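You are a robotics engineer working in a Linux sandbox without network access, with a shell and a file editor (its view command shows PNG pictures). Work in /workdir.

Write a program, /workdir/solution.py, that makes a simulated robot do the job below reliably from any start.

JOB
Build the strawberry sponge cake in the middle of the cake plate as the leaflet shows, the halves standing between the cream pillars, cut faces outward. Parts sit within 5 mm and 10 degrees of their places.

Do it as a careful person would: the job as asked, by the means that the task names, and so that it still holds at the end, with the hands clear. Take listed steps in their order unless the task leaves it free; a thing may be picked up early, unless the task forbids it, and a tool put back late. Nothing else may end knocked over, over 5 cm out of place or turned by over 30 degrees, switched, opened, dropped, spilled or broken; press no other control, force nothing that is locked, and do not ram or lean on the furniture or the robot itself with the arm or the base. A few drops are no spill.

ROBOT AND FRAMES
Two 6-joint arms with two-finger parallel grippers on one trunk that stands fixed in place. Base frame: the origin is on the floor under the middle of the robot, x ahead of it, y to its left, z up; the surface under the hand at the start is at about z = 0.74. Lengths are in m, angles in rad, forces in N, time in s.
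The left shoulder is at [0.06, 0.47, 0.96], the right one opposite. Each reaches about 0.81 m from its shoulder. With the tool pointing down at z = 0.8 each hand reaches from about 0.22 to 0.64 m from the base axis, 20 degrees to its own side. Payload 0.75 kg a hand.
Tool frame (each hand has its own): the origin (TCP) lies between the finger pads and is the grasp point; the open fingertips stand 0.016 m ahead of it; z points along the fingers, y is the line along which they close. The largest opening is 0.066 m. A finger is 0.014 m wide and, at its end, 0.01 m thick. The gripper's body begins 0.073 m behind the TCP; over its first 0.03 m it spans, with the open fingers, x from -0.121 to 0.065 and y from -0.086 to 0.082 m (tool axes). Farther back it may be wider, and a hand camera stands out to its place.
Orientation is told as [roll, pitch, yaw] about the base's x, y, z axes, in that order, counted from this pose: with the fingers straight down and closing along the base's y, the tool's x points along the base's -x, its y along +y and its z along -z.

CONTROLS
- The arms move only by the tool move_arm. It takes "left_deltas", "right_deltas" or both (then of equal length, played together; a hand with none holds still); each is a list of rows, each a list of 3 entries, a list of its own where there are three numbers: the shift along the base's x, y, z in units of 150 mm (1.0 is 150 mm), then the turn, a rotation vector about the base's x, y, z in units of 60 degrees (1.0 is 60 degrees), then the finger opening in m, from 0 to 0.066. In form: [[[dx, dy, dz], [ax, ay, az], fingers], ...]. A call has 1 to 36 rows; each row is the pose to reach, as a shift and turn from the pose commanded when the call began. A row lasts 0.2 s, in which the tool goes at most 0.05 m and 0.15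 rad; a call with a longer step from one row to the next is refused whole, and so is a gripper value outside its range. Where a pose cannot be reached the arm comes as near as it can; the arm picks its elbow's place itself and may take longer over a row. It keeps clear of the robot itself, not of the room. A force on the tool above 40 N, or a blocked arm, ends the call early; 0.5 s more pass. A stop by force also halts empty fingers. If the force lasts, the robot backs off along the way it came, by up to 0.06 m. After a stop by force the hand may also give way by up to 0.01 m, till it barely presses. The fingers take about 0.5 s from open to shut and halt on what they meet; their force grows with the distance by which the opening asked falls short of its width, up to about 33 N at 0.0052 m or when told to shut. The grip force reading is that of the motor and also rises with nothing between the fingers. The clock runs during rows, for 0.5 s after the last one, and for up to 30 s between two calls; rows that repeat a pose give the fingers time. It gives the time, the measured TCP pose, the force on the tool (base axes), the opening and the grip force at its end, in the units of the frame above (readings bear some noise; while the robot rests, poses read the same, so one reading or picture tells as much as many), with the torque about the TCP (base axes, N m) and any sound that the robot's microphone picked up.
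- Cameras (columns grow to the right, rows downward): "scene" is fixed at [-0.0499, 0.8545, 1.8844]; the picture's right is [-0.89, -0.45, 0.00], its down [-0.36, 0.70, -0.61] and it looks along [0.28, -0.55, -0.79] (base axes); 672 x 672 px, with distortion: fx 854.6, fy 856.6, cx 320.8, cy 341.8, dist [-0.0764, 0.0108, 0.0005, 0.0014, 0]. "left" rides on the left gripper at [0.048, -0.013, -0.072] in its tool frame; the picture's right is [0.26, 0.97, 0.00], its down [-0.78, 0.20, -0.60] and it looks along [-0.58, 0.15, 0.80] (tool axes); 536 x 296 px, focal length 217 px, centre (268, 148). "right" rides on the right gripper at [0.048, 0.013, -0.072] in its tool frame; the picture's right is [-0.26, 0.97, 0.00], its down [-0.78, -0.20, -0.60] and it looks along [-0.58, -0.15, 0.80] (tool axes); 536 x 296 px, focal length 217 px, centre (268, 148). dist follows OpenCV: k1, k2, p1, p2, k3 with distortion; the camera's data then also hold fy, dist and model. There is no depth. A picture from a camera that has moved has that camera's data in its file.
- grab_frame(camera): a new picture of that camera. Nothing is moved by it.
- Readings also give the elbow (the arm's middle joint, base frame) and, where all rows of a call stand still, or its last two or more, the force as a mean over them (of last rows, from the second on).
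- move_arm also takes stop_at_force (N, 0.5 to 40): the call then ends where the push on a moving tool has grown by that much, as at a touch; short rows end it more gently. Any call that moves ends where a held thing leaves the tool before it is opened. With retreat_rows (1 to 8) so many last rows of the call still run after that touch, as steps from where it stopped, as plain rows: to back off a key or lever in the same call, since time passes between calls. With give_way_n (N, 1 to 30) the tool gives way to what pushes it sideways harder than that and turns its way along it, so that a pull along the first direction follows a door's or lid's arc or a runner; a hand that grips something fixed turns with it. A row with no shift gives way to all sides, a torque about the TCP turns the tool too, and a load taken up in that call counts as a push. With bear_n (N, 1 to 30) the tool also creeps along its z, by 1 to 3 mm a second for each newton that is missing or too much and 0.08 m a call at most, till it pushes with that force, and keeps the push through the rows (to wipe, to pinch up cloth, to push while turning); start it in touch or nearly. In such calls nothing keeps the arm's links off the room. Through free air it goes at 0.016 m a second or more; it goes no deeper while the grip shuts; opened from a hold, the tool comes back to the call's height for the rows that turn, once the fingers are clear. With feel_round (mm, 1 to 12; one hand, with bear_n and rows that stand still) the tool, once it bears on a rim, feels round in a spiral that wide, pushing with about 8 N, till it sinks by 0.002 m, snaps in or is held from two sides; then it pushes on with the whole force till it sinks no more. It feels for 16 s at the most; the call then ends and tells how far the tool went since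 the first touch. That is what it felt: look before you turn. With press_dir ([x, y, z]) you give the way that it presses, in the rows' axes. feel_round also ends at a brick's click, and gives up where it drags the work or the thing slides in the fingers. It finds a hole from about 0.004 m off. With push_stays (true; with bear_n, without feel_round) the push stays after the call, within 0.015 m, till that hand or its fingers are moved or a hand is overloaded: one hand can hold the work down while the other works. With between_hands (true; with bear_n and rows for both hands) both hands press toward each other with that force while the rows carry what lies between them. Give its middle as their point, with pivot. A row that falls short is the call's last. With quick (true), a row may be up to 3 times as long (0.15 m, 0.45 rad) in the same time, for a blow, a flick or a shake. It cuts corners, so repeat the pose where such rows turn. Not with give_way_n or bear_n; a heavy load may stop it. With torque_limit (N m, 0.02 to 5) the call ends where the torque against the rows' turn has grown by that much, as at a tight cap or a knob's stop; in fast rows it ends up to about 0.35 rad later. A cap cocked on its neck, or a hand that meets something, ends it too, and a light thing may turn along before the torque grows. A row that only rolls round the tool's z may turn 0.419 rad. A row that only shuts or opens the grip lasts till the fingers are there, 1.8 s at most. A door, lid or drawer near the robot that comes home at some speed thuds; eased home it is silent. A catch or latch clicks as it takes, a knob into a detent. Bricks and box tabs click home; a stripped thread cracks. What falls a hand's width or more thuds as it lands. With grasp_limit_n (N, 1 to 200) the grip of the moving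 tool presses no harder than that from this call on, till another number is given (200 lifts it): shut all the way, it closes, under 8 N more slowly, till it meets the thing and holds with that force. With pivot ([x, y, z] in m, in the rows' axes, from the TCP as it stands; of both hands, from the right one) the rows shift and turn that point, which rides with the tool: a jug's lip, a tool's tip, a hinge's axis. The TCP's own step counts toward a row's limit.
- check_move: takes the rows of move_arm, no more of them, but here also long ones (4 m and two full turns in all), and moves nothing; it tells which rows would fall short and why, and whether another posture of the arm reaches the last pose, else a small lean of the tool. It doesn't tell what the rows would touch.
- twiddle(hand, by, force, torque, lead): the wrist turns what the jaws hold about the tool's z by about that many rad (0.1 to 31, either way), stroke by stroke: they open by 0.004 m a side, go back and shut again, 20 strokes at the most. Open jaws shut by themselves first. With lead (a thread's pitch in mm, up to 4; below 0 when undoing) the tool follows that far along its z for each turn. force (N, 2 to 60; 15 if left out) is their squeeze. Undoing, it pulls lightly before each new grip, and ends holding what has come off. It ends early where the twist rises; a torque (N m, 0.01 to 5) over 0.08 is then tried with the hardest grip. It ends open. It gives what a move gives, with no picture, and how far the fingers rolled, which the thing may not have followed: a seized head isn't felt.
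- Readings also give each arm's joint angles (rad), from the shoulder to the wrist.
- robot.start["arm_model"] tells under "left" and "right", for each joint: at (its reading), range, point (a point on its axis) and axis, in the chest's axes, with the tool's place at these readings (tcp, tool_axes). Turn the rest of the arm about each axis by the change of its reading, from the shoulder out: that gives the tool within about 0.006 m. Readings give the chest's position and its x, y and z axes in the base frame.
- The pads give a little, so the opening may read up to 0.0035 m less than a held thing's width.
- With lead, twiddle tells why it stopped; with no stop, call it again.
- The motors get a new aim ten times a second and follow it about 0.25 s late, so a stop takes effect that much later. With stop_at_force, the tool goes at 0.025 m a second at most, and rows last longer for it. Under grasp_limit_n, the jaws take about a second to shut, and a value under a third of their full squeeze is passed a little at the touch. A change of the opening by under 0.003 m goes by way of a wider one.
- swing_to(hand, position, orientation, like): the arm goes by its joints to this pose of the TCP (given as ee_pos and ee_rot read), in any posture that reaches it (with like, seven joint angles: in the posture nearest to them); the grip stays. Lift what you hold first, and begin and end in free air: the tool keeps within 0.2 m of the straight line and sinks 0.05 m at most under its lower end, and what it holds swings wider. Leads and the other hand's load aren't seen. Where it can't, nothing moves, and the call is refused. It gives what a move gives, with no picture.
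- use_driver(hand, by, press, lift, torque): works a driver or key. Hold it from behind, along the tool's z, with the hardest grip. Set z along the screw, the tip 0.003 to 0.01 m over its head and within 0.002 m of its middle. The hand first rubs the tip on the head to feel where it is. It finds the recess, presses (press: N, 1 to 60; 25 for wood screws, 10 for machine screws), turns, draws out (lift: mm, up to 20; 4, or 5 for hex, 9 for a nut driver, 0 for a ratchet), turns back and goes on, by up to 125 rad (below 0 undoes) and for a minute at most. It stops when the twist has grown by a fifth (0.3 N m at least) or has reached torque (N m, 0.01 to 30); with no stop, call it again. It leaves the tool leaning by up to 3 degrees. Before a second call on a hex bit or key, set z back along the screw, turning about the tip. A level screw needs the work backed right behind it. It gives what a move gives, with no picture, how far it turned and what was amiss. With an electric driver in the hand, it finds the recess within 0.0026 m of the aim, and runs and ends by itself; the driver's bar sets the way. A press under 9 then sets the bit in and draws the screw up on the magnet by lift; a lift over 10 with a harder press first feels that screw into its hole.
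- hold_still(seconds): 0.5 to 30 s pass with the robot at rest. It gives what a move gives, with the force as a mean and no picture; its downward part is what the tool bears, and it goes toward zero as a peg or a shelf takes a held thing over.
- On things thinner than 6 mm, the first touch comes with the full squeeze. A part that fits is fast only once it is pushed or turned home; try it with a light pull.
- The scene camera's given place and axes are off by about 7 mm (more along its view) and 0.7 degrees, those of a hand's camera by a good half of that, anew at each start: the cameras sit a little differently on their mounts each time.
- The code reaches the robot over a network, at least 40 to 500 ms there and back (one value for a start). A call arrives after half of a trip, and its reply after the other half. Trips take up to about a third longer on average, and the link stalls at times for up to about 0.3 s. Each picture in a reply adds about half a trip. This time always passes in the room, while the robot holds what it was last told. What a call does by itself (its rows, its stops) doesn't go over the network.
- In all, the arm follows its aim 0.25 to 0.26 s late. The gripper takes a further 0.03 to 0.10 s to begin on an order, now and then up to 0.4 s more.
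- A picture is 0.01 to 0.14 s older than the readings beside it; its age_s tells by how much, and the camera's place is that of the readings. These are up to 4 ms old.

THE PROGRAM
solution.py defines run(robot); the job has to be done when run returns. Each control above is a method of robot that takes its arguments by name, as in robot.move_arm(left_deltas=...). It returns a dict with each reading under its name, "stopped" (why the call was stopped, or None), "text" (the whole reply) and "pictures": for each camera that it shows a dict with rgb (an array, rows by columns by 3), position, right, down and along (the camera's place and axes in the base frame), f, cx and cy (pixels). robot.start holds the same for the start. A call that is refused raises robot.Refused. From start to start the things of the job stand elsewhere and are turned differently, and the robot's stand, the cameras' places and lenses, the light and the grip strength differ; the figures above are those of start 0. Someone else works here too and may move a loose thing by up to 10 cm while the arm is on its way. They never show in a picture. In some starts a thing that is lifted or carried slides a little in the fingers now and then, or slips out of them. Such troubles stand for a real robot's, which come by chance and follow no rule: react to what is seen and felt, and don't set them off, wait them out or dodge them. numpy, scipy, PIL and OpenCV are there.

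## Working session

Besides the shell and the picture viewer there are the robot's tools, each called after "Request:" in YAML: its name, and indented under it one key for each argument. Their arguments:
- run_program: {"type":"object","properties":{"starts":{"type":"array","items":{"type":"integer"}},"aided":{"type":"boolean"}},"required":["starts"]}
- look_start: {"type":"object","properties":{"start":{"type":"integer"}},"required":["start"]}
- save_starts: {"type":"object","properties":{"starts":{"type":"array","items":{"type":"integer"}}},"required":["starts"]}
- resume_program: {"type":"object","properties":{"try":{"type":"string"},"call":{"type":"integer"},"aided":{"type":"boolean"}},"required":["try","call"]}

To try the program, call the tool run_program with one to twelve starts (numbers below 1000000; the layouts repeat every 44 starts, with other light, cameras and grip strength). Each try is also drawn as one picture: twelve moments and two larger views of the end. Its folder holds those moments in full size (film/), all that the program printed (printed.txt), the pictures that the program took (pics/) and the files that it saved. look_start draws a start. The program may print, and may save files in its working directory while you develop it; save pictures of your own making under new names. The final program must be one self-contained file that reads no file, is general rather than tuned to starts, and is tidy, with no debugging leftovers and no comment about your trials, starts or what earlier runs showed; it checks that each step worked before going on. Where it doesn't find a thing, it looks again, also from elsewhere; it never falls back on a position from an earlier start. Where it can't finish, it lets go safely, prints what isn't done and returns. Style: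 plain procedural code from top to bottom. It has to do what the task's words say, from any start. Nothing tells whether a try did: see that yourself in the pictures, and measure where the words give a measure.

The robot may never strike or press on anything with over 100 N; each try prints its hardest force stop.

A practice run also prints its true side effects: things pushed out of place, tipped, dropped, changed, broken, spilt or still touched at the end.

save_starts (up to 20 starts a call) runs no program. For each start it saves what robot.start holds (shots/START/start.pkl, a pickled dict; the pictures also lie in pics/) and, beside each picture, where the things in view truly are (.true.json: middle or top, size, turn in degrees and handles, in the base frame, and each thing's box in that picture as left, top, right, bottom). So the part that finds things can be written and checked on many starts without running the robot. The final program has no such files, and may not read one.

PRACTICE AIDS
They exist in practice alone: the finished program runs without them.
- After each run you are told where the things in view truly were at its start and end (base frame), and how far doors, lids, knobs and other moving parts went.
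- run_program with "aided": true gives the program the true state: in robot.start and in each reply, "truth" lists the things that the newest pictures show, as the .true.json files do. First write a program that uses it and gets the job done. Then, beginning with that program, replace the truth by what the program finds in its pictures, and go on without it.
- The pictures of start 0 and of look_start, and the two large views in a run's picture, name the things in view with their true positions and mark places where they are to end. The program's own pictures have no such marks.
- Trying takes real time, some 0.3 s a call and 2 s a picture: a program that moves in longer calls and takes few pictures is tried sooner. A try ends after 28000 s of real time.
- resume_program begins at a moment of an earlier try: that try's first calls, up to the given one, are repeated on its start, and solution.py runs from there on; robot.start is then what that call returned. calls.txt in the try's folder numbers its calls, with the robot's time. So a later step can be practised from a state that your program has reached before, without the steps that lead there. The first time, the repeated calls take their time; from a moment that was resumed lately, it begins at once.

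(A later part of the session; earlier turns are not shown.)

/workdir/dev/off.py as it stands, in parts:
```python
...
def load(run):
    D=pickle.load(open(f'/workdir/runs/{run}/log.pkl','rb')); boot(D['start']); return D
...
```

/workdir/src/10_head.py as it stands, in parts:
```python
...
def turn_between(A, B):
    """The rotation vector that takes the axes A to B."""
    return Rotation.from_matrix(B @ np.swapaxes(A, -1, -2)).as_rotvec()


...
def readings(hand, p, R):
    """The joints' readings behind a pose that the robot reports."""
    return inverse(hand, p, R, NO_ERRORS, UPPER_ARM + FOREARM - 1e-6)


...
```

```bash
cd /workdir; cat src/60_plan.py src/70_carry.py src/75_plate.py src/80_job.py src/90_run.py
```

```text
# ---------------------------------------------------------------- planning

def tool_poses(kind, p, R):
    """The tool's pose for each pose of the part, each hold and each spin."""
    shape = KINDS[kind]
    spun = (R[:, None] @ turn(2, np.arange(shape.spins) * 2 * np.pi / shape.spins))[:, None]
    shift, axes = np.array([hold.p for hold in shape.holds]), np.array([hold.R for hold in shape.holds])
    return p[:, None, None] + (spun @ shift[:, None, :, None])[..., 0], spun @ axes[:, None]


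def effort(hand, p, R):
    """How awkward these tool poses are; infinite where the arm cannot take them or the jaws are not level."""
    cost = np.full(p.shape[:-1], np.inf)
    good = (np.abs(R[..., 2, 1]) < 0.2) & (R[..., 2, 2] < -0.25) & (extension(hand, p, R) < REACH)
    good[good] = reachable(hand, p[good], R[good]) & reachable(hand, p[good] + HOVER * UP, R[good])
    p, R = p[good], R[good]
    cost[good] = (np.arccos(-R[:, 2, 2].clip(-1, 1)) ** 2 + 20 * R[:, 2, 1] ** 2 + 0.04 * inverse(hand, p, R)[:, 5] ** 2
                  + (np.maximum(0, extension(hand, p, R) - 0.56) / 0.03) ** 2)
    return cost


def grip_costs(kind, p, R, without):
    """The cost of each hand, hold and spin for a part at one pose, with the room round the hand counted in."""
    shape = KINDS[kind]
    tool_p, tool_R = (poses[0] for poses in tool_poses(kind, p[None], R[None]))
    obstacles = posts(without)
    if "sponge" in kind:
        obstacles = np.vstack([obstacles, np.delete(posts_of(new_thing(kind, p, R)), 1, 0)])
    costs = np.array([effort(hand, tool_p, tool_R) for hand in HANDS])
    gaps = np.array([(hold.width, hold.opening) for hold in shape.holds])
    for hand, cost in zip(HANDS, costs):
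        for width, opening in np.unique(gaps, axis=0):
            chosen = np.isfinite(cost) & (gaps[:, :1] == width)
            points = np.vstack([gripper(hand, opening), finger(width, 1), finger(width, -1)])
            room = clearance(place(tool_p[chosen], tool_R[chosen], points), obstacles)
            cost[chosen] += np.where(room > 0.001, 0.005 / np.clip(room, 0.001, 0.01) - 0.5, np.inf)
    return costs + np.array([hold.cost for hold in shape.holds])[:, None]


def resting_places(thing):
    """Free places on the table and the trays where a part can be put down for a new grip."""
    kind = thing.kind
    points = hull(kind) - middle(kind)
    grid = ground_grid(np.array([(world.front + world.back) / 2, 0, 0]), ((world.back - world.front) / 2, 0.6), 0.01).reshape(-1, 3)
    grid[:, 2] = floor_under(grid)
    room = np.minimum(grid[:, 0] - world.front, world.back - grid[:, 0]) - 0.015
    for tray in world.trays:
        room = np.minimum(room, np.abs(over_rim(tray, grid)) + 0.005)
    for x, y, radius, _ in posts(thing):
        room = np.minimum(room, length(grid[:, :2] - (x, y)) - radius)
    for x, y, _ in world.lane:
        room = np.minimum(room, length(grid[:, :2] - (x, y)) - 0.12)
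    room -= length(points).max() + 0.003
    spots = []
    while room.max() > 0:
        spots.append(grid[room.argmax()])
        room[length(grid - spots[-1]) < 0.045] = 0
    tilts = [turn(1, KINDS[kind].rest)] + [thing.R] * bool(thing.R[2, 2] < 0.9 and not KINDS[kind].rest)
    yaws = np.arange(1 if kind == "berry" and len(tilts) == 1 else 12) * np.pi / 6
    R = np.vstack([turn(2, yaws) @ tilt for tilt in tilts])
    feet = -R @ middle(kind) - (R[:, 2] @ points.T).min(-1)[:, None] * UP
    return (np.reshape(spots, (-1, 1, 3)) + feet).reshape(-1, 3), np.tile(R, (len(spots), 1, 1))


def cost_to_go(spots, goal):
    """What is left to pay from each resting place, and with the part in hand by each hold."""
    in_hand = goal
    for _ in range(3):
        resting = (spots + in_hand).min(1) + HOP_COST
        in_hand = np.minimum(goal, (spots + resting[:, None]).min(0, initial=np.inf))
    return resting, in_hand


def plan(things, goals):
    """The next hop toward filling the goals: the part, the hand, the hold, and where it is put down."""
    kind = things[0].kind
    sources = np.array([grip_costs(kind, thing.p, thing.R, thing).min(-1).ravel() for thing in things])
    ends = [grip_costs(kind, goal.p, goal.R, min(things, key=lambda t: length(t.p - goal.p))).min(-1).ravel() for goal in goals]
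    p, R = resting_places(min(things, key=lambda thing: thing.R[2, 2]))
    tool_p, tool_R = tool_poses(kind, p, R)
    spots = np.hstack([effort(hand, tool_p, tool_R).min(-1) + [hold.cost for hold in KINDS[kind].holds] for hand in HANDS])
    checked = set()
    while True:
        ways = [cost_to_go(spots, end) for end in ends]
        totals = np.array([(sources + in_hand).min(1) for _, in_hand in ways])
        pairs = zip(*linear_sum_assignment(np.minimum(totals, 100)))
        g, t = min(pairs, key=lambda pair: totals[pair])
        if np.isinf(totals[g, t]):
            return None
        resting, in_hand = ways[g]
        option = (sources[t] + in_hand).argmin()
        hand, hold = divmod(option, len(KINDS[kind].holds))
        hop = Record(thing=things[t], hand=HANDS[hand], hold=hold, goal=goals[g], cost=totals[g, t], turns=None)
        if ends[g][option] <= in_hand[option]:
            hop.end = goals[g]
            return hop
        spot = (spots[:, option] + resting).argmin()
        if spot in checked:
            hop.end = new_thing(kind, p[spot], R[spot])
            return hop
        checked.add(spot)
        spots[spot] = grip_costs(kind, p[spot], R[spot], things[t]).min(-1).ravel()


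# ---------------------------------------------------------------- carrying

def choose_spins(hop):
    """Fixes the tool's pose in the part's frame, and the very pose in which the part is put down."""
    thing, end, shape = hop.thing, hop.end, KINDS[hop.thing.kind]
    hand, hold = HANDS.index(hop.hand), shape.holds[hop.hold]
    here, there = (grip_costs(thing.kind, pose.p, pose.R, thing)[hand, hop.hold] for pose in (thing, end))
    spins = turn(2, np.arange(shape.spins) * 2 * np.pi / shape.spins)
    swing = np.arccos(np.clip((np.einsum("aij,bij->ab", thing.R @ spins, end.R @ spins) - 1) / 2, -1, 1))
    costs = here[:, None] + there + 0.3 * swing
    first, last = np.unravel_index(costs.argmin(), costs.shape)
    if hop.turns is not None:
        first, last = hop.turns
    hop.grip = Record(p=spins[first] @ hold.p, R=spins[first] @ hold.R, width=hold.width, opening=hold.opening)
    hop.end = new_thing(thing.kind, end.p, end.R @ spins[last] @ spins[first].T)


def gripped(pose, grip):
    return pose.p + pose.R @ grip.p, pose.R @ grip.R


def lower(hand, p, R, heights):
    """Comes down to a pose in stages, correcting the aim at each but the last."""
    for height in heights[:-1]:
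        miss = glide(hand, p + height * UP, R, gain=0.7)
        DEV.stages.append(miss * 1e3)
    return glide(hand, p + heights[-1] * UP, R, step=0.006)


def confirm(hand, thing):
    """Checks in a picture from just above that a small part has stayed, and refines its place."""
    view, kind = snap(hand), thing.kind
    p, R, views = centre(thing)[None], thing.R[None], thing.views + [view]
    spread = np.array([0.001, 0.001, 0, 0, 0, 0.05 * (kind == "half")])
    p, R, _ = search(lambda p, R, coarseness: match(kind, views, p, R), p, R, spread, 5)
    score = match(kind, [view], p[None], R[None])[0]
    log("confirm %.2f" % score, (p - centre(thing)) * 1e3, np.degrees(turn_between(thing.R, R)))
    if score < 0.4 * KINDS[kind].sure:
        thing.seen_by = None
        raise Lost("a " + kind)
    thing.p, thing.R = p - R @ middle(kind), R


def check_grip(hand, hop):
    """Raises Lost, with the hand open and clear, if the fingers are not as far apart as the part is wide."""
    if abs(gap(hand) - hop.grip.width) < 0.005:
        return
    log("BAD GRIP", gap(hand))
    let_go(hand, hop.grip.opening, 2 * HOVER)
    forget(hop.thing)
    raise Lost("a " + hop.thing.kind)


def let_go(hand, opening, rise):
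    arm = world.arm[hand]
    fingers(hand, opening)
    arm.load = np.zeros((0, 3))
    p, R = tool(hand)
    glide(hand, p + rise * UP, R)


def pick_up(hop, rise):
    hand, thing, grip, arm = hop.hand, hop.thing, hop.grip, world.arm[hop.hand]
    use(hand)
    fingers(hand, grip.opening)
    p, R = gripped(thing, grip)
    travel(hand, p + HOVER * UP, R)
    if thing.kind in SMALL:
        confirm(hand, thing)
    p, R = gripped(thing, grip)
    miss = lower(hand, p, R, (0.028, 0.012, 0.0))
    p_now, R_now = tool(hand)
    fingers(hand, 0.0, grasp_limit_n=12 if thing.kind in SMALL else 200)
    log("grasp", hand, thing.kind, "miss", miss * 1e3, "gap %.1f" % (gap(hand) * 1e3), "moved", (tool(hand)[0] - p_now) * 1e3, "tilt %.0f" % np.degrees(np.arccos(-R[2, 2])), "h %.0f" % (grip.p[2] * 1e3), *DEV.stages[-2:])
    check_grip(hand, hop)
    grip.p = grip.p - thing.R.T @ (miss - R[:, 1] * (miss @ R[:, 1]))
    forget(thing)
    arm.load = (hull(thing.kind) - grip.p) @ grip.R
    glide(hand, p + rise * UP, R, gain=0.7)
    check_grip(hand, hop)


def put_down(hop, heights):
    hand, thing, arm = hop.hand, hop.thing, world.arm[hop.hand]
    p, R = gripped(hop.end, hop.grip)
    miss = lower(hand, p, R, heights)
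    log("put", "miss", miss * 1e3, np.degrees(turn_between(tool(hand)[1], R)), "gap %.1f" % (gap(hand) * 1e3), "force", world.reply[hand + "_contact_force"], "tilt %.0f" % np.degrees(np.arccos(-R[2, 2])), *DEV.stages[-3:])
    check_grip(hand, hop)
    let_go(hand, hop.grip.opening, HOVER)
    thing.p, thing.R, thing.seen_by = hop.end.p, hop.end.R, None
    world.things.append(thing)


def carry(hop):
    """Takes a part from where it is to the end of the hop."""
    choose_spins(hop)
    thing, hand, sunk = hop.thing, hop.hand, KINDS[hop.thing.kind].sunk
    thing.hops += 1
    riders = [other for other in known("half") if thing.kind == "pillared sponge" and on_cake(other)]
    if thing.kind not in SMALL and length(hop.end.p - thing.p) < 0.02:
        before = new_thing(thing.kind, thing.p, thing.R)
        pick_up(hop, 0.016)
        p, R = gripped(hop.end, hop.grip)
        glide(hand, p + 0.012 * UP, R, gain=0.7)
        put_down(hop, (0.008, 0.004, -0.002))
        take_along(riders, before, thing)
        for rider in riders:
            rider.seen_by, rider.hops = None, rider.hops + 1
        return
    pick_up(hop, HOVER + sunk * (thing.R[2, 2] > 0.98))
    sunk *= hop.end is not None and hop.end.R[2, 2] > 0.98
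    p, R = gripped(hop.end, hop.grip)
    travel(hand, p + (sunk + HOVER) * UP, R)
    check_grip(hand, hop)
    if sunk:
        snap(hand)
    put_down(hop, (sunk + 0.028, sunk + 0.012, sunk + 0.005, -0.0015))




# ---------------------------------------------------------------- sliding the plate

def in_lane(thing, lane):
    return min(length(lane[:, None, :2] - post[:2]).min() - post[2] for post in posts_of(thing)) < 0.118


def working_place():
    """Where the plate is best worked on: where it is, or nearer if the arms would be stretched there."""
    plate = the("plate").p
    spots = ground_grid(plate, 0.14, 0.01).reshape(-1, 3)
    lanes = np.linspace(plate, spots, 8, axis=1)
    left, right = (length((spots - SHOULDER[hand])[:, :2]) for hand in HANDS)
    distance = length(spots - plate)
    cost = (30 * np.maximum(0, left - 0.615) + 20 * np.maximum(0, right - 0.68) + 5 * distance
            + 0.4 * (distance > 0.001) + 0.3 * (distance > 0.03))
    cost += [0.5 * sum(in_lane(thing, lane) for thing in world.things if thing.kind in SMALL) for lane in lanes] * (distance > 0.001)
    rims = lanes[:, 1:, None] + 0.11 * outward(np.arange(64) * np.pi / 32)
    free = np.min([over_rim(tray, rims).min((1, 2)) for tray in world.trays], 0) > 0.012
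    cost[~(free & (spots[:, 0] > world.front + 0.095)) & (distance > 0.001)] = np.inf
    return spots[cost.argmin()]


def drag_plate(target):
    """Presses two fingertips on the plate's border and slides it toward the target."""
    plate = the("plate")
    shift = target - plate.p
    angle, swing, tilt = (np.radians(a).ravel() for a in np.meshgrid(np.arange(0, 360, 15), (-20, 0, 20), np.arange(0, 56, 7.5)))
    R = attitude(angle + np.pi + swing, tilt)
    radius = 0.088 if len(layers()) > 1 else 0.06
    p = plate.p + 0.01 * UP + radius * outward(angle) - (finger(0.05, 1) @ R[:, 2].T).min(0)[:, None] * UP
    p[:, :2] -= 0.016 * R[:, :2, 2]
    obstacles = posts(without=plate)
    costs = []
    for hand in HANDS:
        cost = effort(hand, p, R) + effort(hand, p + shift, R) + 4 * np.sin(angle - bearing(shift)) ** 2 + swing ** 2
        points, good = gripper(hand, 0.05), np.isfinite(cost)
        room = np.minimum(clearance(place(p[good], R[good], points), obstacles),
                          clearance(place(p[good] + shift, R[good], points), posts_without_cake()))
        cost[good] += np.where(room > 0.004, 0.005 / np.maximum(room, 0.004), np.inf)
        costs.append(cost)
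    if np.isinf(costs).all():
        return HANDS[0]
    hand, k = np.unravel_index(np.argmin(costs), np.shape(costs))
    hand, p, R = HANDS[hand], p[k], R[k]
    use(hand)
    fingers(hand, 0.05)
    travel(hand, p + HOVER * UP, R)
    lower(hand, p, R, (0.028, 0.012, 0.004, -0.012))
    start = tool(hand)[0]
    log("press", hand, np.degrees([angle[k], swing[k], tilt[k]]), (start - p) * 1e3, world.reply[hand + "_contact_force"])
    drive(hand, paced(hand, straight(hand, (p - 0.012 * UP, R), (p - 0.012 * UP + shift + 0.005 * unit(shift), R)), 0.004))
    log("dragged", (tool(hand)[0] - start) * 1e3, shift * 1e3, world.reply[hand + "_contact_force"])
    moved = (tool(hand)[0] - start) * (1, 1, 0)
    for thing in layers() + [thing for thing in world.things if thing.kind in SMALL and on_cake(thing)]:
        thing.p = thing.p + moved
    glide(hand, tool(hand)[0] + HOVER * UP, R, step=0.006)
    return hand


def posts_without_cake():
    return np.array([post for post in posts() if length(post[:2] - the("plate").p[:2]) > 0.08])


def slide_plate(target):
    """Slides the plate, with all that is on it, to the target; tells whether it got there."""
    for _ in range(4):
        if length(target - the("plate").p) < 0.015:
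            return True
        sight(drag_plate(target), layers())
    return length(target - the("plate").p) < 0.035


def clear_lane():
    """Sets aside the small parts that lie where the plate is to slide."""
    for _ in range(30):
        try:
            for kind in SMALL:
                search_table(kind)
            in_way = [thing for thing in world.things if thing.kind in SMALL and in_lane(thing, world.lane)]
            if not in_way:
                return
            p, R = resting_places(in_way[0])
            nearest = np.argsort(length(p - in_way[0].p))[:36]
            work(plan(in_way[:1], [new_thing(in_way[0].kind, p[k], R[k]) for k in nearest]), in_way[:1])
        except Lost as lost:
            log("LOST", lost)
    raise Unfinished("the plate's way cannot be cleared")


# ---------------------------------------------------------------- the steps of the leaflet

def places(kind):
    """Where the parts of a kind belong, going by the layer under them."""
    plate, angles = the("plate"), np.arange(6) * SIXTH
    if kind == "pillared sponge":
        return [new_thing(kind, plate.p + 0.01 * UP)]
    lower_layer = the("pillared sponge")
    middle_of_both = np.r_[(plate.p + lower_layer.p)[:2] / 2, PLATE_TOP]
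    if kind == "half":
        return [new_thing(kind, middle_of_both + R @ (0.07, 0, 0.03), R) for R in lower_layer.R @ turn(2, angles + SIXTH / 2)]
    if kind == "nested sponge":
        return [new_thing(kind, middle_of_both + 0.064 * UP, lower_layer.R)]
    upper_layer = the("nested sponge")
    if kind == "berry":
        return [new_thing(kind, upper_layer.p + R @ (0.056, 0, 0.03)) for R in upper_layer.R @ turn(2, angles)]
    return [new_thing(kind, upper_layer.p + {"pick": -0.023, "rose": 0.028}[kind] * UP)]


def offset(thing, goal):
    """How far a part is from a place, as a share of the 5 mm and 10 degrees that are allowed."""
    shift = centre(thing) - centre(goal)
    tilt = np.arccos(min(1, thing.R[2, 2]))
    spins = KINDS[thing.kind].spins
    yaw = abs(wrap(bearing(thing.R[:, 0]) - bearing(goal.R[:, 0]), 2 * np.pi / spins)) * (spins <= 6)
    return max(length(shift[:2]) / 0.005, abs(shift[2]) / 0.008, max(tilt, yaw) / np.radians(10))


def sort_out(kind):
    """The parts of a kind that are not yet in place, and the places that are still open."""
    loose, goals = [], places(kind)
    for thing in known(kind):
        goal = min(goals, key=lambda goal: offset(thing, goal))
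        if offset(thing, goal) < min(0.95, (0.55 if kind in SMALL else 0.3) + 0.1 * thing.hops):
            goals = [other for other in goals if other is not goal]
        else:
            loose.append(thing)
    return loose, goals


def turning_hop(goals, handy):
    """A hop that turns the pillared sponge on the spot, to bring open places to where they are handy."""
    sponge, end = the("pillared sponge"), places("pillared sponge")[0]
    end.R = turn(2, SIXTH * np.round(bearing(sponge.R[:, 0]) / SIXTH))
    costs = grip_costs(sponge.kind, sponge.p, sponge.R, sponge)
    tool_p, tool_R = tool_poses(sponge.kind, sponge.p[None], sponge.R[None])
    rolls = np.array([inverse(hand, tool_p[0], tool_R[0])[..., 5] for hand in HANDS])
    options = []
    for sixths in (-2, -1, 1, 2):
        turned = [sponge.p + turn(2, sixths * SIXTH) @ (goal.p - sponge.p) for goal in goals]
        gained = sum(min(length(p - spot.p) for spot in handy) < 0.02 for p in turned)
        both = costs + np.roll(costs, -sixths, 2)
        both[np.abs(rolls - np.roll(rolls, -sixths, 2)) > 2.8] = np.inf
        both[[HANDS.index(hand) for hand in HANDS if world.arm[hand].parked]] += 1
        options.append((both.min() - 3 * gained, sixths, np.unravel_index(both.argmin(), both.shape)))
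    cost, sixths, (hand, hold, spin) = min(options)
    if np.isinf(cost):
        raise Unfinished("the sponge cannot be turned")
    return Record(thing=sponge, hand=HANDS[hand], hold=hold, end=end, goal=end, cost=cost, turns=(spin, (spin + sixths) % 6))


def next_hop(loose, goals):
    """What to carry next for these parts to fill these places."""
    kind = loose[0].kind
    if kind == "half":
        everywhere = places(kind)
        others = world.things
        world.things = [thing for thing in others if thing.kind != kind]
        costs = [(grip_costs(kind, spot.p, spot.R, None).min((1, 2)) + (0, 1.5)).min() for spot in everywhere]
        world.things = others
        handy = [spot for spot, cost in zip(everywhere, costs) if cost < max(1.7, min(costs) + 0.8)]
        ready = [goal for goal in goals if min(length(goal.p - spot.p) for spot in handy) < 0.02]
        if not ready:
            return turning_hop(goals, handy)
        settled = [thing for thing in loose if on_cake(thing) and min(length(thing.p - goal.p) for goal in ready) < 0.02]
        loose = settled or [thing for thing in loose if not on_cake(thing)] or loose
        goals = ready
    return plan(loose, goals)


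def nearer_hand(thing):
    return min(HANDS, key=lambda hand: length(thing.p - SHOULDER[hand]) + 0.1 * world.arm[hand].parked)


def work(hop, candidates):
    """Does the next thing that the hop needs: a look at the cake, a look at the part, or the hop itself."""
    if hop is None:
        unseen = [thing for thing in candidates if thing.seen_by is None]
        if not unseen:
            raise Unfinished("the %s cannot be gripped and brought to its place" % candidates[0].kind)
        return measure(nearer_hand(unseen[0]), unseen[0])
    log("plan", hop.thing.kind, hop.hand, "%.1f" % hop.cost, hop.thing.p * 1e3, hop.end.p * 1e3, hop.turns)
    DEV.tag = hop.thing.kind
    if length((hop.end.p - the("plate").p)[:2]) < 0.11 and layers()[-1].seen_by != hop.hand:
        sight(hop.hand, layers())
    elif hop.thing.seen_by != hop.hand:
        measure(hop.hand, hop.thing)
    else:
        carry(hop)
        DEV.tag = "after " + hop.thing.kind
        measure(hop.hand, hop.thing)
        if hop.thing.kind in ("half", "pillared sponge") or len(layers()) > 2: log("OFFSET %.2f" % min(offset(hop.thing, goal) for goal in places(hop.thing.kind)) if len(layers()) > 1 else "")


def build(kind):
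    """Brings all parts of a kind to their places, measuring each before and after it is carried."""
    for _ in range(30 + 20 * KINDS[kind].count):
        try:
            search_table(kind)
            loose, goals = sort_out(kind)
            unseen = [thing for thing in known(kind) if thing.seen_by is None]
            if goals:
                work(next_hop(loose, goals), loose)
            elif unseen:
                measure(nearer_hand(unseen[0]), unseen[0])
            else:
                return
        except Lost as lost:
            log("LOST", lost)
    raise Unfinished("the %s does not stay in place" % kind)


def wake(robot):
    """Sets up what is known before the first look."""
    world.robot, world.reply, world.arm = robot, robot.start, {}
    world.things, world.trays, world.lane, world.back, world.front = [], [], [], 0.56, 0.0
    for hand in HANDS:
        (p, R), picture = read_pose(hand), robot.start["pictures"][hand]
        world.arm[hand] = Record(errors=NO_ERRORS, mount=(R.T @ (picture["position"] - p), R.T @ picture_axes(picture)),
                                 opening=WIDEST, load=np.zeros((0, 3)), parked=False)
        forget_command(hand)
        world.arm[hand].command = command_for(hand, joints(hand))


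def run(robot):
    wake(robot)
    try:
        views = survey(0.0)
        take_stock(views)
        log("stock", [missing(k) for k in SMALL], world.front, world.back, [(t.kind[:3], (t.p * 1e3).round()) for t in world.things[:3]])
        home, nearer = the("plate").p, working_place()
        log("working place", (nearer - home) * 1e3)
        if length(nearer - home) > 0.015:
            world.lane = np.linspace(home, nearer, 8)
            clear_lane()
            slide_plate(nearer)
        for kind in ("pillared sponge", "half", "nested sponge", "berry", "pick", "rose"):
            build(kind)
        if length(the("plate").p - home) > 0.035:
            slide_plate(home)
    except Unfinished as reason:
        print("Not finished:", reason)
    use(None)
```

```bash
cd /workdir; cat dev/hook.py dev/wrap.py dev/ed.py dev/lg.sh dev/shots.py dev/off.py dev/simplan.py dev/lay.py dev/mock.py; ls; ls runs
```

```text
# ================= dev hooks
import pickle, time, traceback
np.set_printoptions(precision=1, suppress=True, linewidth=200)
DEV = Record(file=None, shots=[], t0=time.time(), tag='', stages=[], moves=[])
def log(*a):
    if DEV.file is None: DEV.file = open('log.txt', 'w')
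    print('%6.1f %5.0f %4.0f' % (world.reply['clock'], time.time() - DEV.t0, time.process_time()), *a, file=DEV.file, flush=True)
class Spy:
    def __init__(self, robot): self.r, self.start, self.Refused, self.n = robot, robot.start, robot.Refused, 0
    def move_arm(self, **k):
        self.n += 1
        r = self.r.move_arm(**k)
        if r['stopped']: log('STOPPED', r['stopped'], r['text'][:300])
        for key in r:
            if 'sound' in key and r[key]: log('SOUND', r[key])
        return r
    def grab_frame(self, camera):
        self.n += 1
        r = self.r.grab_frame(camera=camera)
        if camera != 'scene':
            pic = dict(r['pictures'][camera]); pic['rgb'] = cv2.imencode('.png', pic['rgb'])[1]
            DEV.shots.append(dict(hand=camera, pic=pic, truth=r.get('truth'), tag=DEV.tag, call=self.n, state={k: v for k, v in world.reply.items() if k not in ('text', 'pictures', 'truth')},
                                  errors={h: world.arm[h].errors.copy() for h in HANDS}, things=[(t.kind, t.p.copy(), t.R.copy()) for t in world.things]))
        return r
_send = send
def send(hand, poses, **k):
    arm = world.arm[hand]; moving = arm.moving.copy(); r = _send(hand, poses, **k)
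    DEV.moves.append(dict(hand=hand, poses=poses, read=read_pose(hand), moving=moving, shift=arm.shift.copy(), twist=arm.twist.copy(), load=len(arm.load), clock=world.reply['clock'], force=world.reply[hand + '_contact_force'], ran=r, opening=arm.opening, gap=gap(hand), who=traceback.extract_stack()[-3].name + '<' + traceback.extract_stack()[-4].name))
    return r
def dump():
    start = {k: v for k, v in world.robot.start.items()}
    pickle.dump(dict(start=start, shots=DEV.shots, moves=DEV.moves, errors={h: world.arm[h].errors for h in HANDS}), open('log.pkl', 'wb'))
_run = run
def run(robot):
    try: _run(Spy(robot))
    except Exception: log(traceback.format_exc()); print(traceback.format_exc())
    finally:
        log('END', [(t.kind, (t.p * 1e3).round(1), round(np.degrees(bearing(t.R[:, 0])))) for t in world.things if t.kind not in ('pedestal', 'holder')]); dump()
def sub(path, old, new, count=1):
    path=path if path.startswith('/') else '/workdir/src/'+path
    s=open(path).read(); assert old in s,(path,old); open(path,'w').write(s.replace(old,new,count))
def between(path, a, b, new):
    path=path if path.startswith('/') else '/workdir/src/'+path
    s=open(path).read(); i=s.index(a); j=s.index(b,i+1) if b else len(s); open(path,'w').write(s[:i]+new+s[j:])
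# usage: lg.sh RUN from to [exclude-regex]
sed 's/array//g; s/np.float64//g; s/np.int64//g; s/  */ /g; s/\[ /[/g; s/ \]/]/g' /workdir/runs/$1/log.txt | awk -v a=$2 -v b=$3 '($1+0>=a && $1+0<=b){$2="";$3="";print}' | grep -Ev "${4:-xxxx}" | cut -c1-${5:-170}
"""usage: shots.py RUN idx... : shows logged pictures with the believed things drawn in"""
exec(open('/workdir/dev/off.py').read())
def restore(D,s):
    for h in HANDS: world.arm[h].errors=s['errors'][h]
    world.things=[new_thing(*t) for t in s['things']]; return shot(s)
def draw(v):
    im=bgr(v)
    for t in world.things:
        K=KINDS[t.kind]
        pts=[project(v,place(t.p,t.R,lathe([(c[3],c[2])],np.arange(0,6.28,0.15))+(c[0],c[1],0))) for c in getattr(K,'circles',[])]
        if t.kind in SMALL: pts+=[outline(v,place(t.p,t.R,b)[None],14)[0][0] for _,b in K.bodies]
        for x in np.vstack(pts+[np.zeros((0,2))]):
            if np.abs(x).max()<1e4: cv2.circle(im,tuple(np.round(x).astype(int)),0,(255,255,0),-1)
    return im
if __name__=='__main__':
    D=load(sys.argv[1]); S=D['shots']
    if len(sys.argv)==2: print(' '.join('%d:%s@%.0f'%(i,s['tag'].replace(' ','_')[:9],s['state']['clock']) for i,s in enumerate(S)))
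    else: sheet([cv2.putText(draw(restore(D,S[int(i)])),'%s %s %.0fs'%(i,S[int(i)]['tag'],S[int(i)]['state']['clock']),(3,290),0,0.5,(0,255,255)) for i in sys.argv[2:]],3 if len(sys.argv)>6 else 2)
"""Offline harness: loads the source parts and replays logged pictures."""
import glob,pickle,sys,time,os
for f in sorted(glob.glob('/workdir/src/*.py')): exec(compile(open(f).read(),f,'exec'))
np.set_printoptions(precision=2,suppress=True,linewidth=170)
def log(*a): print(*a)
DEV=Record(tag="",stages=[])
def boot(start):
    world.reply=start; world.things=[]; world.trays=[]; world.lane=[]; world.back=0.56; world.front=0.0; world.arm={}
    for h in HANDS:
        p,R=read_pose(h); pic=start['pictures'][h]
        world.arm[h]=Record(errors=NO_ERRORS,mount=(R.T@(pic['position']-p),R.T@picture_axes(pic)),opening=WIDEST,load=np.zeros((0,3)),parked=False)
def replay(h,r,state):
    world.robot=Record(grab_frame=lambda camera:r); world.reply=state
    v=snap(h); v.rgb=r['pictures'][h]['rgb']; v.truth=r.get('truth'); return v
def sheet(ims,cols,path='/workdir/view/a.png'):
    H=max(i.shape[0] for i in ims);W=max(i.shape[1] for i in ims)
    ims=[cv2.copyMakeBorder(i,0,H-i.shape[0]+2,0,W-i.shape[1]+2,0) for i in ims]
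    while len(ims)%cols: ims.append(np.zeros_like(ims[0]))
    cv2.imwrite(path,np.vstack([np.hstack(ims[k:k+cols]) for k in range(0,len(ims),cols)]))
NAMES={'cake plate':'plate','pillared sponge':'pillared sponge','nested sponge':'nested sponge','strawberry half':'half','hulled strawberry':'berry','flower pick':'pick','sugar rose':'rose'}
def load(run):
    D=pickle.load(open(f'/workdir/runs/{run}/log.pkl','rb')); boot(D['start']); return D
def shot(s):
    pic=dict(s['pic']); pic['rgb']=cv2.imdecode(pic['rgb'],1)
    v=replay(s['hand'],dict(pictures={s['hand']:pic},truth=s['truth']),s['state']); v.tag=s['tag']; v.call=s['call']; return v
def truth(D):
    T={}
    for t in (D['start'].get('truth') or [])+[t for s in D['shots'] for t in s['truth'] or []]: T[t['name'],tuple(np.round(t['centre'],2))]=t
    return list(T.values())
def bgr(v): return np.ascontiguousarray(v.rgb[:,:,::-1])
def top(v,x0=.15,x1=.85,y0=-.7,y1=.7,z=.74,res=.003):
    X=np.stack(np.broadcast_arrays(np.arange(x1,x0,-res)[:,None],np.arange(y1,y0,-res),z),-1); u=project(v,X).astype(np.float32)
    im=cv2.remap(bgr(v),u[...,0],u[...,1],cv2.INTER_LINEAR); im[~np.isfinite(sample(v,'red',u))]=0; return im
def setup(s,run='012',cal='dev/cal12.pkl'):
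    C=pickle.load(open('/workdir/'+cal,'rb')); D=load(f'{run}_start{s}')
    for h in HANDS: world.arm[h].errors=C[s][0][h]
    world.things=[new_thing(*t) for t in C[s][1]]; T=truth(D)
    a=np.array([[x for x in T if NAMES.get(x['name'])==t.kind][0]['centre'][:2] for t in world.things]); b=np.array([t.p[:2] for t in world.things])
    za,zb=a@[1,1j],b@[1,1j]; r=((zb-zb.mean())*np.conj(za-za.mean())).sum(); r/=abs(r)
    for t in T:
        z=(complex(*t['centre'][:2])-za.mean())*r+zb.mean(); t['c']=np.array([z.real,z.imag,t['centre'][2]]); t['a']=np.radians(t['yaw'])+np.angle(r); t['kind']=NAMES.get(t['name'],t['name'])
    return D,T,[shot(x) for x in D['shots']]
def crop(v,t,size=0.03,out=200,bodies=True,text=''):
    c=t.p+t.R@(middle(t.kind) if t.kind not in('rose','pick') else np.array([0,0,.035 if t.kind=='rose' else .05])); u=project(v,c); w=size*v.f/((c-v.p)@v.R[:,2]); k=out/2/w
    im=cv2.warpAffine(bgr(v),np.array([[k,0,out/2-k*u[0]],[0,k,out/2-k*u[1]]]),(out,out),flags=cv2.INTER_CUBIC); im=(255*(im/255.)**0.75).astype(np.uint8)
    for col,hull in KINDS[t.kind].bodies if bodies else []:
        for x in outline(v,place(t.p,t.R,hull)[None])[0][0]: cv2.circle(im,tuple(np.round((x-u)*k+out/2).astype(int)),1,(255,255,0),-1)
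    return cv2.putText(im,text,(2,12),0,0.4,(0,255,255))
def trays(V):
    world.trays=[find_tray([v for v in V if length(v.p-sp.p)<0.5],sp.p-(0.075,0,0),0.03) for sp in world.things[1:3]]; world.back=world.things[1].p[0]+0.115; world.front=world.back-0.395
"""Runs the planner on true layouts with perfect execution."""
exec(open('/workdir/dev/off.py').read())
sys.path.insert(0,'/workdir/dev'); import lay
def from_truth(i):
    boot(lay.start(i)); T=lay.things(i)
    for t in T:
        k=NAMES.get(t['name'])
        if not k or k=='rose': continue
        R=turn(2,np.radians(t['yaw']+(30 if 'sponge' in k else 0))); p=np.array([*t['centre'][:2],t['foot_top_z'][0]])
        if k=='half': p=p+R[:,0]*0.0077
        world.things.append(new_thing(k,p,R))
        if 'sponge' in k:
            A=turn(2,np.radians(t['yaw']+90)); tr=Record(p=np.r_[p[:2],TRAY_FLOOR]-0.075*A[:,0],R=A); world.trays.append(tr)
            world.things+=[new_thing('pedestal',np.r_[p[:2],TRAY_FLOOR]),new_thing('holder',tr.p+A@(-0.026,-0.099*np.sign(p[1]),0))]
    world.back=known('pillared sponge')[0].p[0]+0.11; world.front=world.back-0.385
def goals_for(kind,c):
    a=np.arange(6)*SIXTH; c=np.r_[c[:2],0]
    return {'pillared sponge':[new_thing(kind,c+0.75*UP)],'nested sponge':[new_thing(kind,c+0.814*UP)],
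     'half':[new_thing(kind,c+0.78*UP+0.07*outward(x+SIXTH/2),turn(2,x+SIXTH/2)) for x in a],
     'berry':[new_thing(kind,c+0.844*UP+0.056*outward(x)) for x in a],'pick':[new_thing(kind,c+0.791*UP)],'rose':[new_thing(kind,c+0.842*UP)]}[kind]
def simulate(i,verbose=False):
    out=''
    for kind in ('pillared sponge','half','nested sponge','berry','pick','rose'):
        goals=goals_for(kind,known('plate')[0].p); out+=' |'
        if kind=='rose' and not known('rose'):
            p,R=resting_places(new_thing('rose',[0,0,0])); k=dice.choice(np.flatnonzero(p[:,1]<0)); world.things.append(new_thing('rose',p[k],R[k]))
        loose=known(kind)
        for _ in range(20):
            if not goals or not loose: break
            try: hop=plan(loose,goals)
            except Unfinished: out+=' FAIL%d'%len(goals); 
            else:
                hop.thing.p,hop.thing.R=hop.end.p,hop.end.R
                out+=' '+hop.hand[0].upper()+('%.1f'%hop.cost if hop.end is hop.goal else '>')
                if hop.end is hop.goal: goals=[g for g in goals if g is not hop.goal]; loose=[t for t in loose if t is not hop.thing]
                continue
            for t,g in zip(loose,goals): t.p,t.R=g.p,g.R
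            break
    return out
if __name__=='__main__':
  for i in map(int,sys.argv[1:]):
    from_truth(i); c=known('plate')[0].p; t0=time.time()
    print(i,[round(float(length((c-SHOULDER[h])[:2])),2) for h in HANDS],simulate(i),'%.0fs'%(time.time()-t0),flush=True)
import json,pickle,numpy as np,cv2
def things(i):
    th={}
    for c in ['scene','left','right']:
        for t in json.load(open(f'/workdir/shots/{i}/pics/000_{c}.true.json'))['things']:
            th[(t['name'],tuple(t['centre']))]=t
    return list(th.values())
def start(i): return pickle.load(open(f'/workdir/shots/{i}/start.pkl','rb'))
def proj(p,X):
    X=np.asarray(X,float)-p['position']; x=X@p['right']/(X@p['along']); y=X@p['down']/(X@p['along'])
    if 'dist' in p:
        k1,k2,p1,p2,k3=p['dist']; r=x*x+y*y; s=1+k1*r+k2*r*r
        x,y=x*s+2*p1*x*y+p2*(r+2*x*x),y*s+p1*(r+2*y*y)+2*p2*x*y
    return np.stack([p['cx']+p['f']*x,p['cy']+p.get('fy',p['f'])*y],-1)
def ortho(p,x0,x1,y0,y1,z,res):
    xs=np.arange(x1,x0,-res);ys=np.arange(y1,y0,-res)
    X=np.stack(np.broadcast_arrays(xs[:,None],ys[None,:],z),-1)
    uv=proj(p,X).astype(np.float32)
    return cv2.remap(p['rgb'],uv[...,0],uv[...,1],cv2.INTER_CUBIC)
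"""Kinematic mock: runs solution.py with perfect arms and blank pictures."""
import sys,pickle,os; sys.path.insert(0,'/workdir/dev')
import lay
os.makedirs('/tmp/mock',exist_ok=True)
exec(compile(open('/workdir/solution.py').read(),'solution.py','exec')); os.chdir('/tmp/mock')
class Mock:
    class Refused(Exception): pass
    def __init__(s,i):
        s.start=lay.start(i); s.start['truth']=s.truth=lay.things(i); s.r=dict(s.start); s.rows=0
    def move_arm(s,**k):
        s.r=dict(s.r)
        for h in HANDS:
            rows=k.get(h+'_deltas')
            if not rows: continue
            assert len(rows)<=36
            a=np.zeros((2,3))
            for r in rows:
                b=np.array(r[:2])*[[0.15],[SIXTH]]; assert length(b[0]-a[0])<=0.05 and length(turn_between(rotation(a[1]),rotation(b[1])))<=0.15,(a,b); a=b
            s.r[h+'_ee_pos']=s.r[h+'_ee_pos']+a[0]
            s.r[h+'_ee_rot']=(Rotation.from_rotvec(a[1])*Rotation.from_euler('xyz',s.r[h+'_ee_rot'])).as_euler('xyz')
            s.r[h+'_gripper_width']=rows[-1][2]; s.r['clock']+=0.2*len(rows)+0.7
        s.r['stopped']=None
        return s.r
    def grab_frame(s,camera):
        p,R=read_pose(camera); m=world.arm[camera].mount; A=R@m[1]
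        return dict(truth=s.truth,pictures={camera:dict(s.start['pictures'][camera],position=p+R@m[0],right=A[:,0],down=A[:,1],along=A[:,2])})
for i in sys.argv[1:]:
    DEV.shots=[]; run(Mock(int(i)))
print(open('log.txt').read()[:6000])
dev
pics
runs
shots
solution.py
src
start0
view
002_start1
003_start2
004_start5
006_start49
006_start5
006_start93
007_start5
008_start15
008_start25
009_start5
010_start5
011_start49
011_start5
011_start93
012_start0
012_start12
012_start14
012_start15
012_start17
012_start18
012_start25
012_start28
012_start29
012_start3
012_start7
012_start8
013_start0
013_start10
013_start3
014_start0
014_start15
014_start23
014_start29
014_start3
```

View /workdir/start0/pics/000_scene.png

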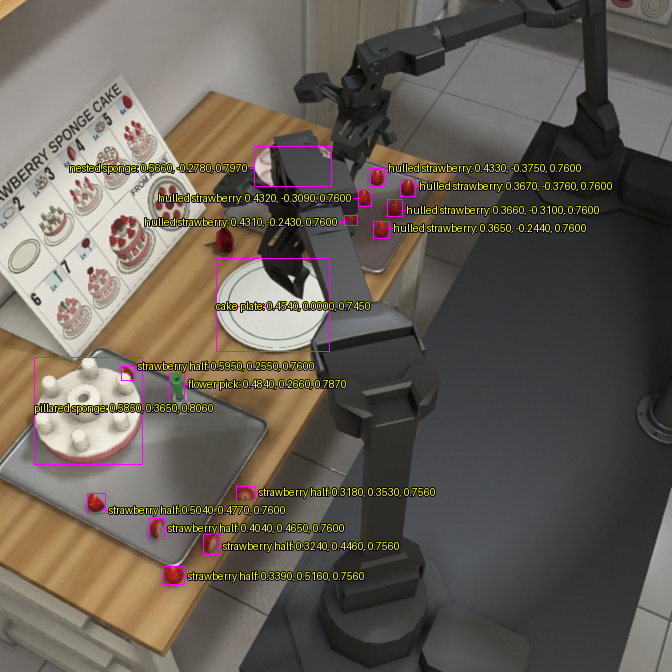

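```bash
cd /workdir; sh dev/lg.sh 014_start15 0 2000 'counts|confirm|plan|sight' 200 | tail -70; ls runs/014_start15; sed -n 1,5p runs/014_start15/calls.txt
```

```text
792.8   put miss [-2.3 1.3 -5.2] [0.3 0.4 -0.2] gap 12.2 force [4.2, -3.4, 3.1] tilt 23 [1.5 0.7 -0.8] [-0.8 0.2 -3.7] [1.1 -0.5 -0.7]
802.0   other 0.41 0.37 0.9329546618067813
802.0   examine left half 0.41 [1.4 -1.1 0.] tilt 0
802.0   OFFSET 0.36
817.1   grasp left pillared sponge miss [-1.2 0.9 -7.1] gap 50.4 moved [0.3 0.6 -0.5] tilt 38 h 61 [-0.4 -1. -5.3] [0.2 -1.2 -4.8]
825.1   put miss [-0.2 0.1 -2.] [0.2 -0. -0.2] gap 50.4 force [-4.7, 3.2, 3.5] tilt 38 [0.2 -1.2 -4.8] [-0. 1.4 -1.3] [0.5 0.6 -1.8]
834.1   OFFSET 0.17
843.5   examine left half 0.57 [0. -0.3 0.] tilt 0
855.2   grasp left half miss [-0.1 -0. -4.2] gap 12.7 moved [2.2 0.2 0.2] tilt 0 h 29 [0.6 1.2 -4.5] [2.2 0.9 -4.7]
865.8   put miss [-1. 0.9 -5.] [-0. -0.1 -0.] gap 11.5 force [-18.7, 0.6, 2.7] tilt 0 [0.6 -1.6 -3.4] [-2. 0.2 -4.4] [-1. 0.4 -6.2]
872.8   examine left half 0.68 [-0.8 -2.7 0.] tilt 0
872.8   OFFSET 62.82
884.2   grasp left half miss [-0.3 -2. -4.2] gap 12.8 moved [0.9 0.5 -0.2] tilt 23 h 28 [-0.4 0.1 -6.3] [1.8 0.9 -4.9]
896.5   put miss [2.5 1. -3.8] [-0. -0.5 0.1] gap 12.9 force [-5.2, 4.3, 2.2] tilt 23 [-0.3 -3.5 -3.6] [-2.2 -0.6 -4.3] [-0.6 0.3 -5.6]
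905.6   other 0.40 0.35 0.8438895737653584
905.6   examine left half 0.40 [-3. -1.6 0.] tilt 0
905.6   OFFSET 0.68
914.0   examine left half 0.55 [-0.6 -0. 0.] tilt 0
922.4   examine left half 0.50 [0.4 -0.6 0.] tilt 0
931.0   examine left half 0.58 [-0. -0.3 0.] tilt 0
935.6   examine left half 0.54 [1.2 0.2 0.] tilt 0
939.3   examine left half 0.50 [0.6 0.9 0.] tilt 0
971.2   grasp right nested sponge miss [-0.9 0.8 -0.4] gap 39.7 moved [1.4 0.2 0.3] tilt 60 h 46 [-0.9 0.7 -1.1] [-0. 0.7 0.5]
982.5   put miss [1.2 -0.9 -2.9] [-0.1 0.1 -0.5] gap 39.7 force [-15.1, -10.7, 5.3] tilt 60 [-3. 0.5 -1.4] [-1.1 0.9 -0.2] [1.4 0.4 2.3]
991.4   OFFSET 0.22
1000.1   examine right berry 0.62 [0.5 -0.7 0.] tilt 0
1006.0   examine right berry 0.67 [0.5 -0.5 0.] tilt 0
1020.4   grasp right berry miss [-1.2 0.9 -0.8] gap 25.9 moved [1. -1. -1.2] tilt 45 h 25 [0.4 0.9 -0.6] [-1.4 -0.6 0.3]
1032.0   put miss [-0.4 0.7 -0.4] [0.3 -0. -0.] gap 25.9 force [-8.4, -6.2, 4.2] tilt 45 [-0.9 -0.8 -2.9] [-0.1 0.3 -2.9] [1.2 1.3 3.5]
1038.6   examine right berry 0.57 [-0.5 -1.5 0.] tilt 0
1038.6   OFFSET 0.31
1052.1   grasp right berry miss [-0.1 -0.9 -0.3] gap 26.8 moved [1.2 1. 0.4] tilt 45 h 25 [-0.8 0.1 0.4] [-0.2 -0.2 -0.9]
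1064.5   put miss [-0.5 0.6 -1.8] [0.1 0.2 0.1] gap 26.4 force [-11.1, -13.8, 2.7] tilt 45 [-0.9 1. 6.5] [-0.3 -1.8 -6.7] [-0.4 0.4 -2.5]
1070.9   examine right berry 0.55 [-0.7 -0.9 0.] tilt 0
1070.9   OFFSET 0.22
1077.9   examine right berry 0.69 [-0.2 -0. 0.] tilt 0
1083.6   examine right berry 0.66 [-0.2 -0.4 0.] tilt 0
1089.5   examine right berry 0.66 [0. -1.1 0.] tilt 0
1104.5   grasp right berry miss [-1.4 0.5 0.3] gap 26.5 moved [-0.6 0. -1.1] tilt 0 h 23 [-0.4 -1. -3.3] [-1.3 -1.7 -1.6]
1115.3   put miss [1. 0.1 -0.8] [0.1 -0.1 -0.1] gap 26.5 force [-8.2, -8.1, 5.4] tilt 0 [-0.6 -0.5 -0.2] [0.2 -0.5 -0.5] [0.2 -0.6 -1.4]
1123.3   examine right berry 0.54 [-0.7 1.2 0.] tilt 0
1123.3   OFFSET 32.21
1147.7   examine left berry 0.65 [0.3 -0.7 0.] tilt 0
1167.7   grasp left berry miss [-1.1 1. -46.4] gap 0.0 moved [-0.3 -1.5 0.1] tilt 45 h 25 [0.3 -2.2 -46.4] [0.3 -0.4 -46.9]
1167.7   BAD GRIP 0.0
1171.5   LOST a berry
1236.8   stock [0, 0, 0, 0]
1268.5   examine left berry 0.55 [0.2 -0.1 0.] tilt 0
1302.8   grasp left berry miss [-24.2 0.4 -185.9] gap 0.0 moved [-0. -0.1 -0.1] tilt 45 h 25 [-21.6 1.5 -112.4] [-23.7 0.2 -153.7]
1302.8   BAD GRIP 0.0
1305.7   LOST a berry
1419.8   stock [0, 0, 0, 1]
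1426.4   other 0.00 0.00 -0.3299787774596356
1426.4   examine right berry 0.00 [-1.7 7.5 0.] tilt 0
1426.4   LOST a berry
1480.8   stock [0, 0, 0, 1]
1486.9   examine left berry 0.64 [0.4 0. 0.] tilt 0
1517.0   grasp left berry miss [-55.8 -36.9 -141.6] gap 0.0 moved [-0.1 -0.1 -0.1] tilt 45 h 25 [-81.9 -38.8 -121.2] [-95.1 -41. -141.4]
1517.0   BAD GRIP 0.0
1521.4   LOST a berry
1539.7   STOPPED stopped in row 19 (left hand): the arm was blocked; the commanded pose is now the measured one clock: 1544.7
left_ee_pos:   0.9016]
left_ee_rot:   0.025]
left_contact_force:   3.1]
left_ft_torque:   0.08]
left_gripper_width:  
left_grip_force:  
left_joint   1.246, 0.0, 0.035, 0.225, 2.211, 0.321]
left_elbow:  
1728.5   END [('half', ([585.7, 2.8, 780.]), -93), ('half', ([648.1, 106.9, 780.]), 31), ('half', ([646.1, 36.4, 780.]), -29), ('half', ([586.7, 143.1, 780.]), 92), ('half', ([526.5, 105.5, 780.]), 15
calls.txt
film
film.png
log.pkl
log.txt
pics
printed.txt
solution.py
1 2.6 s move_arm
2 3.7 s move_arm
3 6.8 s move_arm
4 6.9 s grab_frame
5 9.2 s move_arm
```

```bash
cd /workdir; cat > dev/i1.py <<'E'
exec(open('/workdir/dev/off.py').read())
D=load('014_start15')
for m in D['moves']:
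    if 1120<m['clock']<1172 and m['hand']=='left':
        p,R=m['poses'][-1]
        qs=np.array([readings('left',*x) for x in m['poses']])
        print('%.0f'%m['clock'],m['who'],len(m['poses']),'miss',(m['read'][0]-p)*1e3,np.degrees(turn_between(R,m['read'][1])),'q',qs[-1],'read',readings('left',*m['read']),'minq5 %.2f'%qs[:,4].min(),'maxstep',np.abs(np.diff(qs,axis=0)).max(0) if len(qs)>1 else '')
E
python3 dev/i1.py
```

```text
1131 look_at_sponge<sight 2 miss [ 0.07 -1.19 22.38] [ 0.46 -1.74 -0.22] q [ 0.16 -0.51  2.2  -0.01  1.45  0.13] read [ 0.15 -0.54  2.15 -0.01  1.51  0.13] minq5 1.45 maxstep [0. 0. 0. 0. 0. 0.]
1135 travel<look 17 miss [-1.72  1.37 16.27] [ 0.03 -1.19  0.07] q [-0.66  0.6   1.13 -0.07  1.14  0.03] read [-0.66  0.57  1.13 -0.05  1.15  0.02] minq5 1.14 maxstep [0.06 0.09 0.08 0.   0.03 0.01]
1138 travel<look 8 miss [ 0.73  1.71 22.29] [-1.62 -0.58  0.33] q [-0.35  0.62  1.29 -0.56  1.03  1.25] read [-0.34  0.59  1.28 -0.58  1.05  1.25] minq5 1.03 maxstep [0.05 0.   0.03 0.09 0.02 0.22]
1145 travel<look 24 miss [-5.56 19.3  42.95] [1.2  4.8  1.19] q [-1.03  1.13  0.58  0.2   1.3   2.05] read [-1.    1.03  0.62  0.13  1.42  2.09] minq5 1.07 maxstep [0.05 0.06 0.05 0.06 0.07 0.07]
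1148 travel<look 9 miss [-3.22 19.21 39.75] [3.53 4.94 1.13] q [-1.11  0.98  0.9   0.3   0.73  2.55] read [-1.08  0.91  0.87  0.2   0.92  2.64] minq5 0.73 maxstep [0.01 0.01 0.05 0.02 0.1  0.07]
1151 pick_up<carry 2 miss [-3.12 19.41 40.45] [3.7 4.8 0.9] q [-1.11  0.98  0.9   0.3   0.73  2.55] read [-1.08  0.91  0.87  0.2   0.92  2.64] minq5 0.73 maxstep [0. 0. 0. 0. 0. 0.]
1157 travel<pick_up 22 miss [-5.33 17.37 42.59] [-1.81  0.78  1.14] q [-0.87  1.01  1.05 -0.82  0.4   1.07] read [-0.86  0.86  1.21 -0.91  0.39  1.13] minq5 0.40 maxstep [0.01 0.03 0.01 0.06 0.03 0.09]
1159 glide<lower 6 miss [-3.62 20.69 56.3 ] [-2.47  0.3   1.5 ] q [-0.88  1.05  0.98 -0.72  0.44  0.98] read [-0.86  0.87  1.17 -0.82  0.42  1.05] minq5 0.40 maxstep [0.01 0.03 0.04 0.04 0.02 0.03]
1161 glide<lower 8 miss [-5.27 20.79 56.21] [-2.62  0.61  1.25] q [-0.88  1.1   0.91 -0.65  0.47  0.9 ] read [-0.86  0.91  1.13 -0.77  0.45  1.  ] minq5 0.47 maxstep [0.   0.03 0.02 0.01 0.01 0.01]
1164 glide<lower 13 miss [-4.36 19.52 55.85] [-2.18  0.4   1.44] q [-0.88  1.14  0.88 -0.63  0.48  0.88] read [-0.87  0.94  1.09 -0.73  0.45  0.96] minq5 0.48 maxstep [0.   0.01 0.01 0.   0.   0.01]
1168 pick_up<carry 2 miss [-4.66 18.02 55.95] [-2.48  0.39  1.12] q [-0.88  1.14  0.88 -0.63  0.48  0.88] read [-0.87  0.94  1.09 -0.74  0.45  0.97] minq5 0.48 maxstep [0. 0. 0. 0. 0. 0.]
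1169 let_go<check_grip 2 miss [-3.86 18.02 56.35] [-2.57  0.28  1.43] q [-0.88  1.14  0.88 -0.63  0.48  0.88] read [-0.87  0.94  1.09 -0.74  0.45  0.97] minq5 0.48 maxstep [0. 0. 0. 0. 0. 0.]
1172 glide<let_go 10 miss [-2.35 18.73 32.62] [-0.99  1.47  1.63] q [-0.89  0.89  0.87 -0.46  0.67  0.68] read [-0.87  0.78  0.98 -0.48  0.68  0.67] minq5 0.51 maxstep [0.   0.06 0.01 0.04 0.04 0.05]
```

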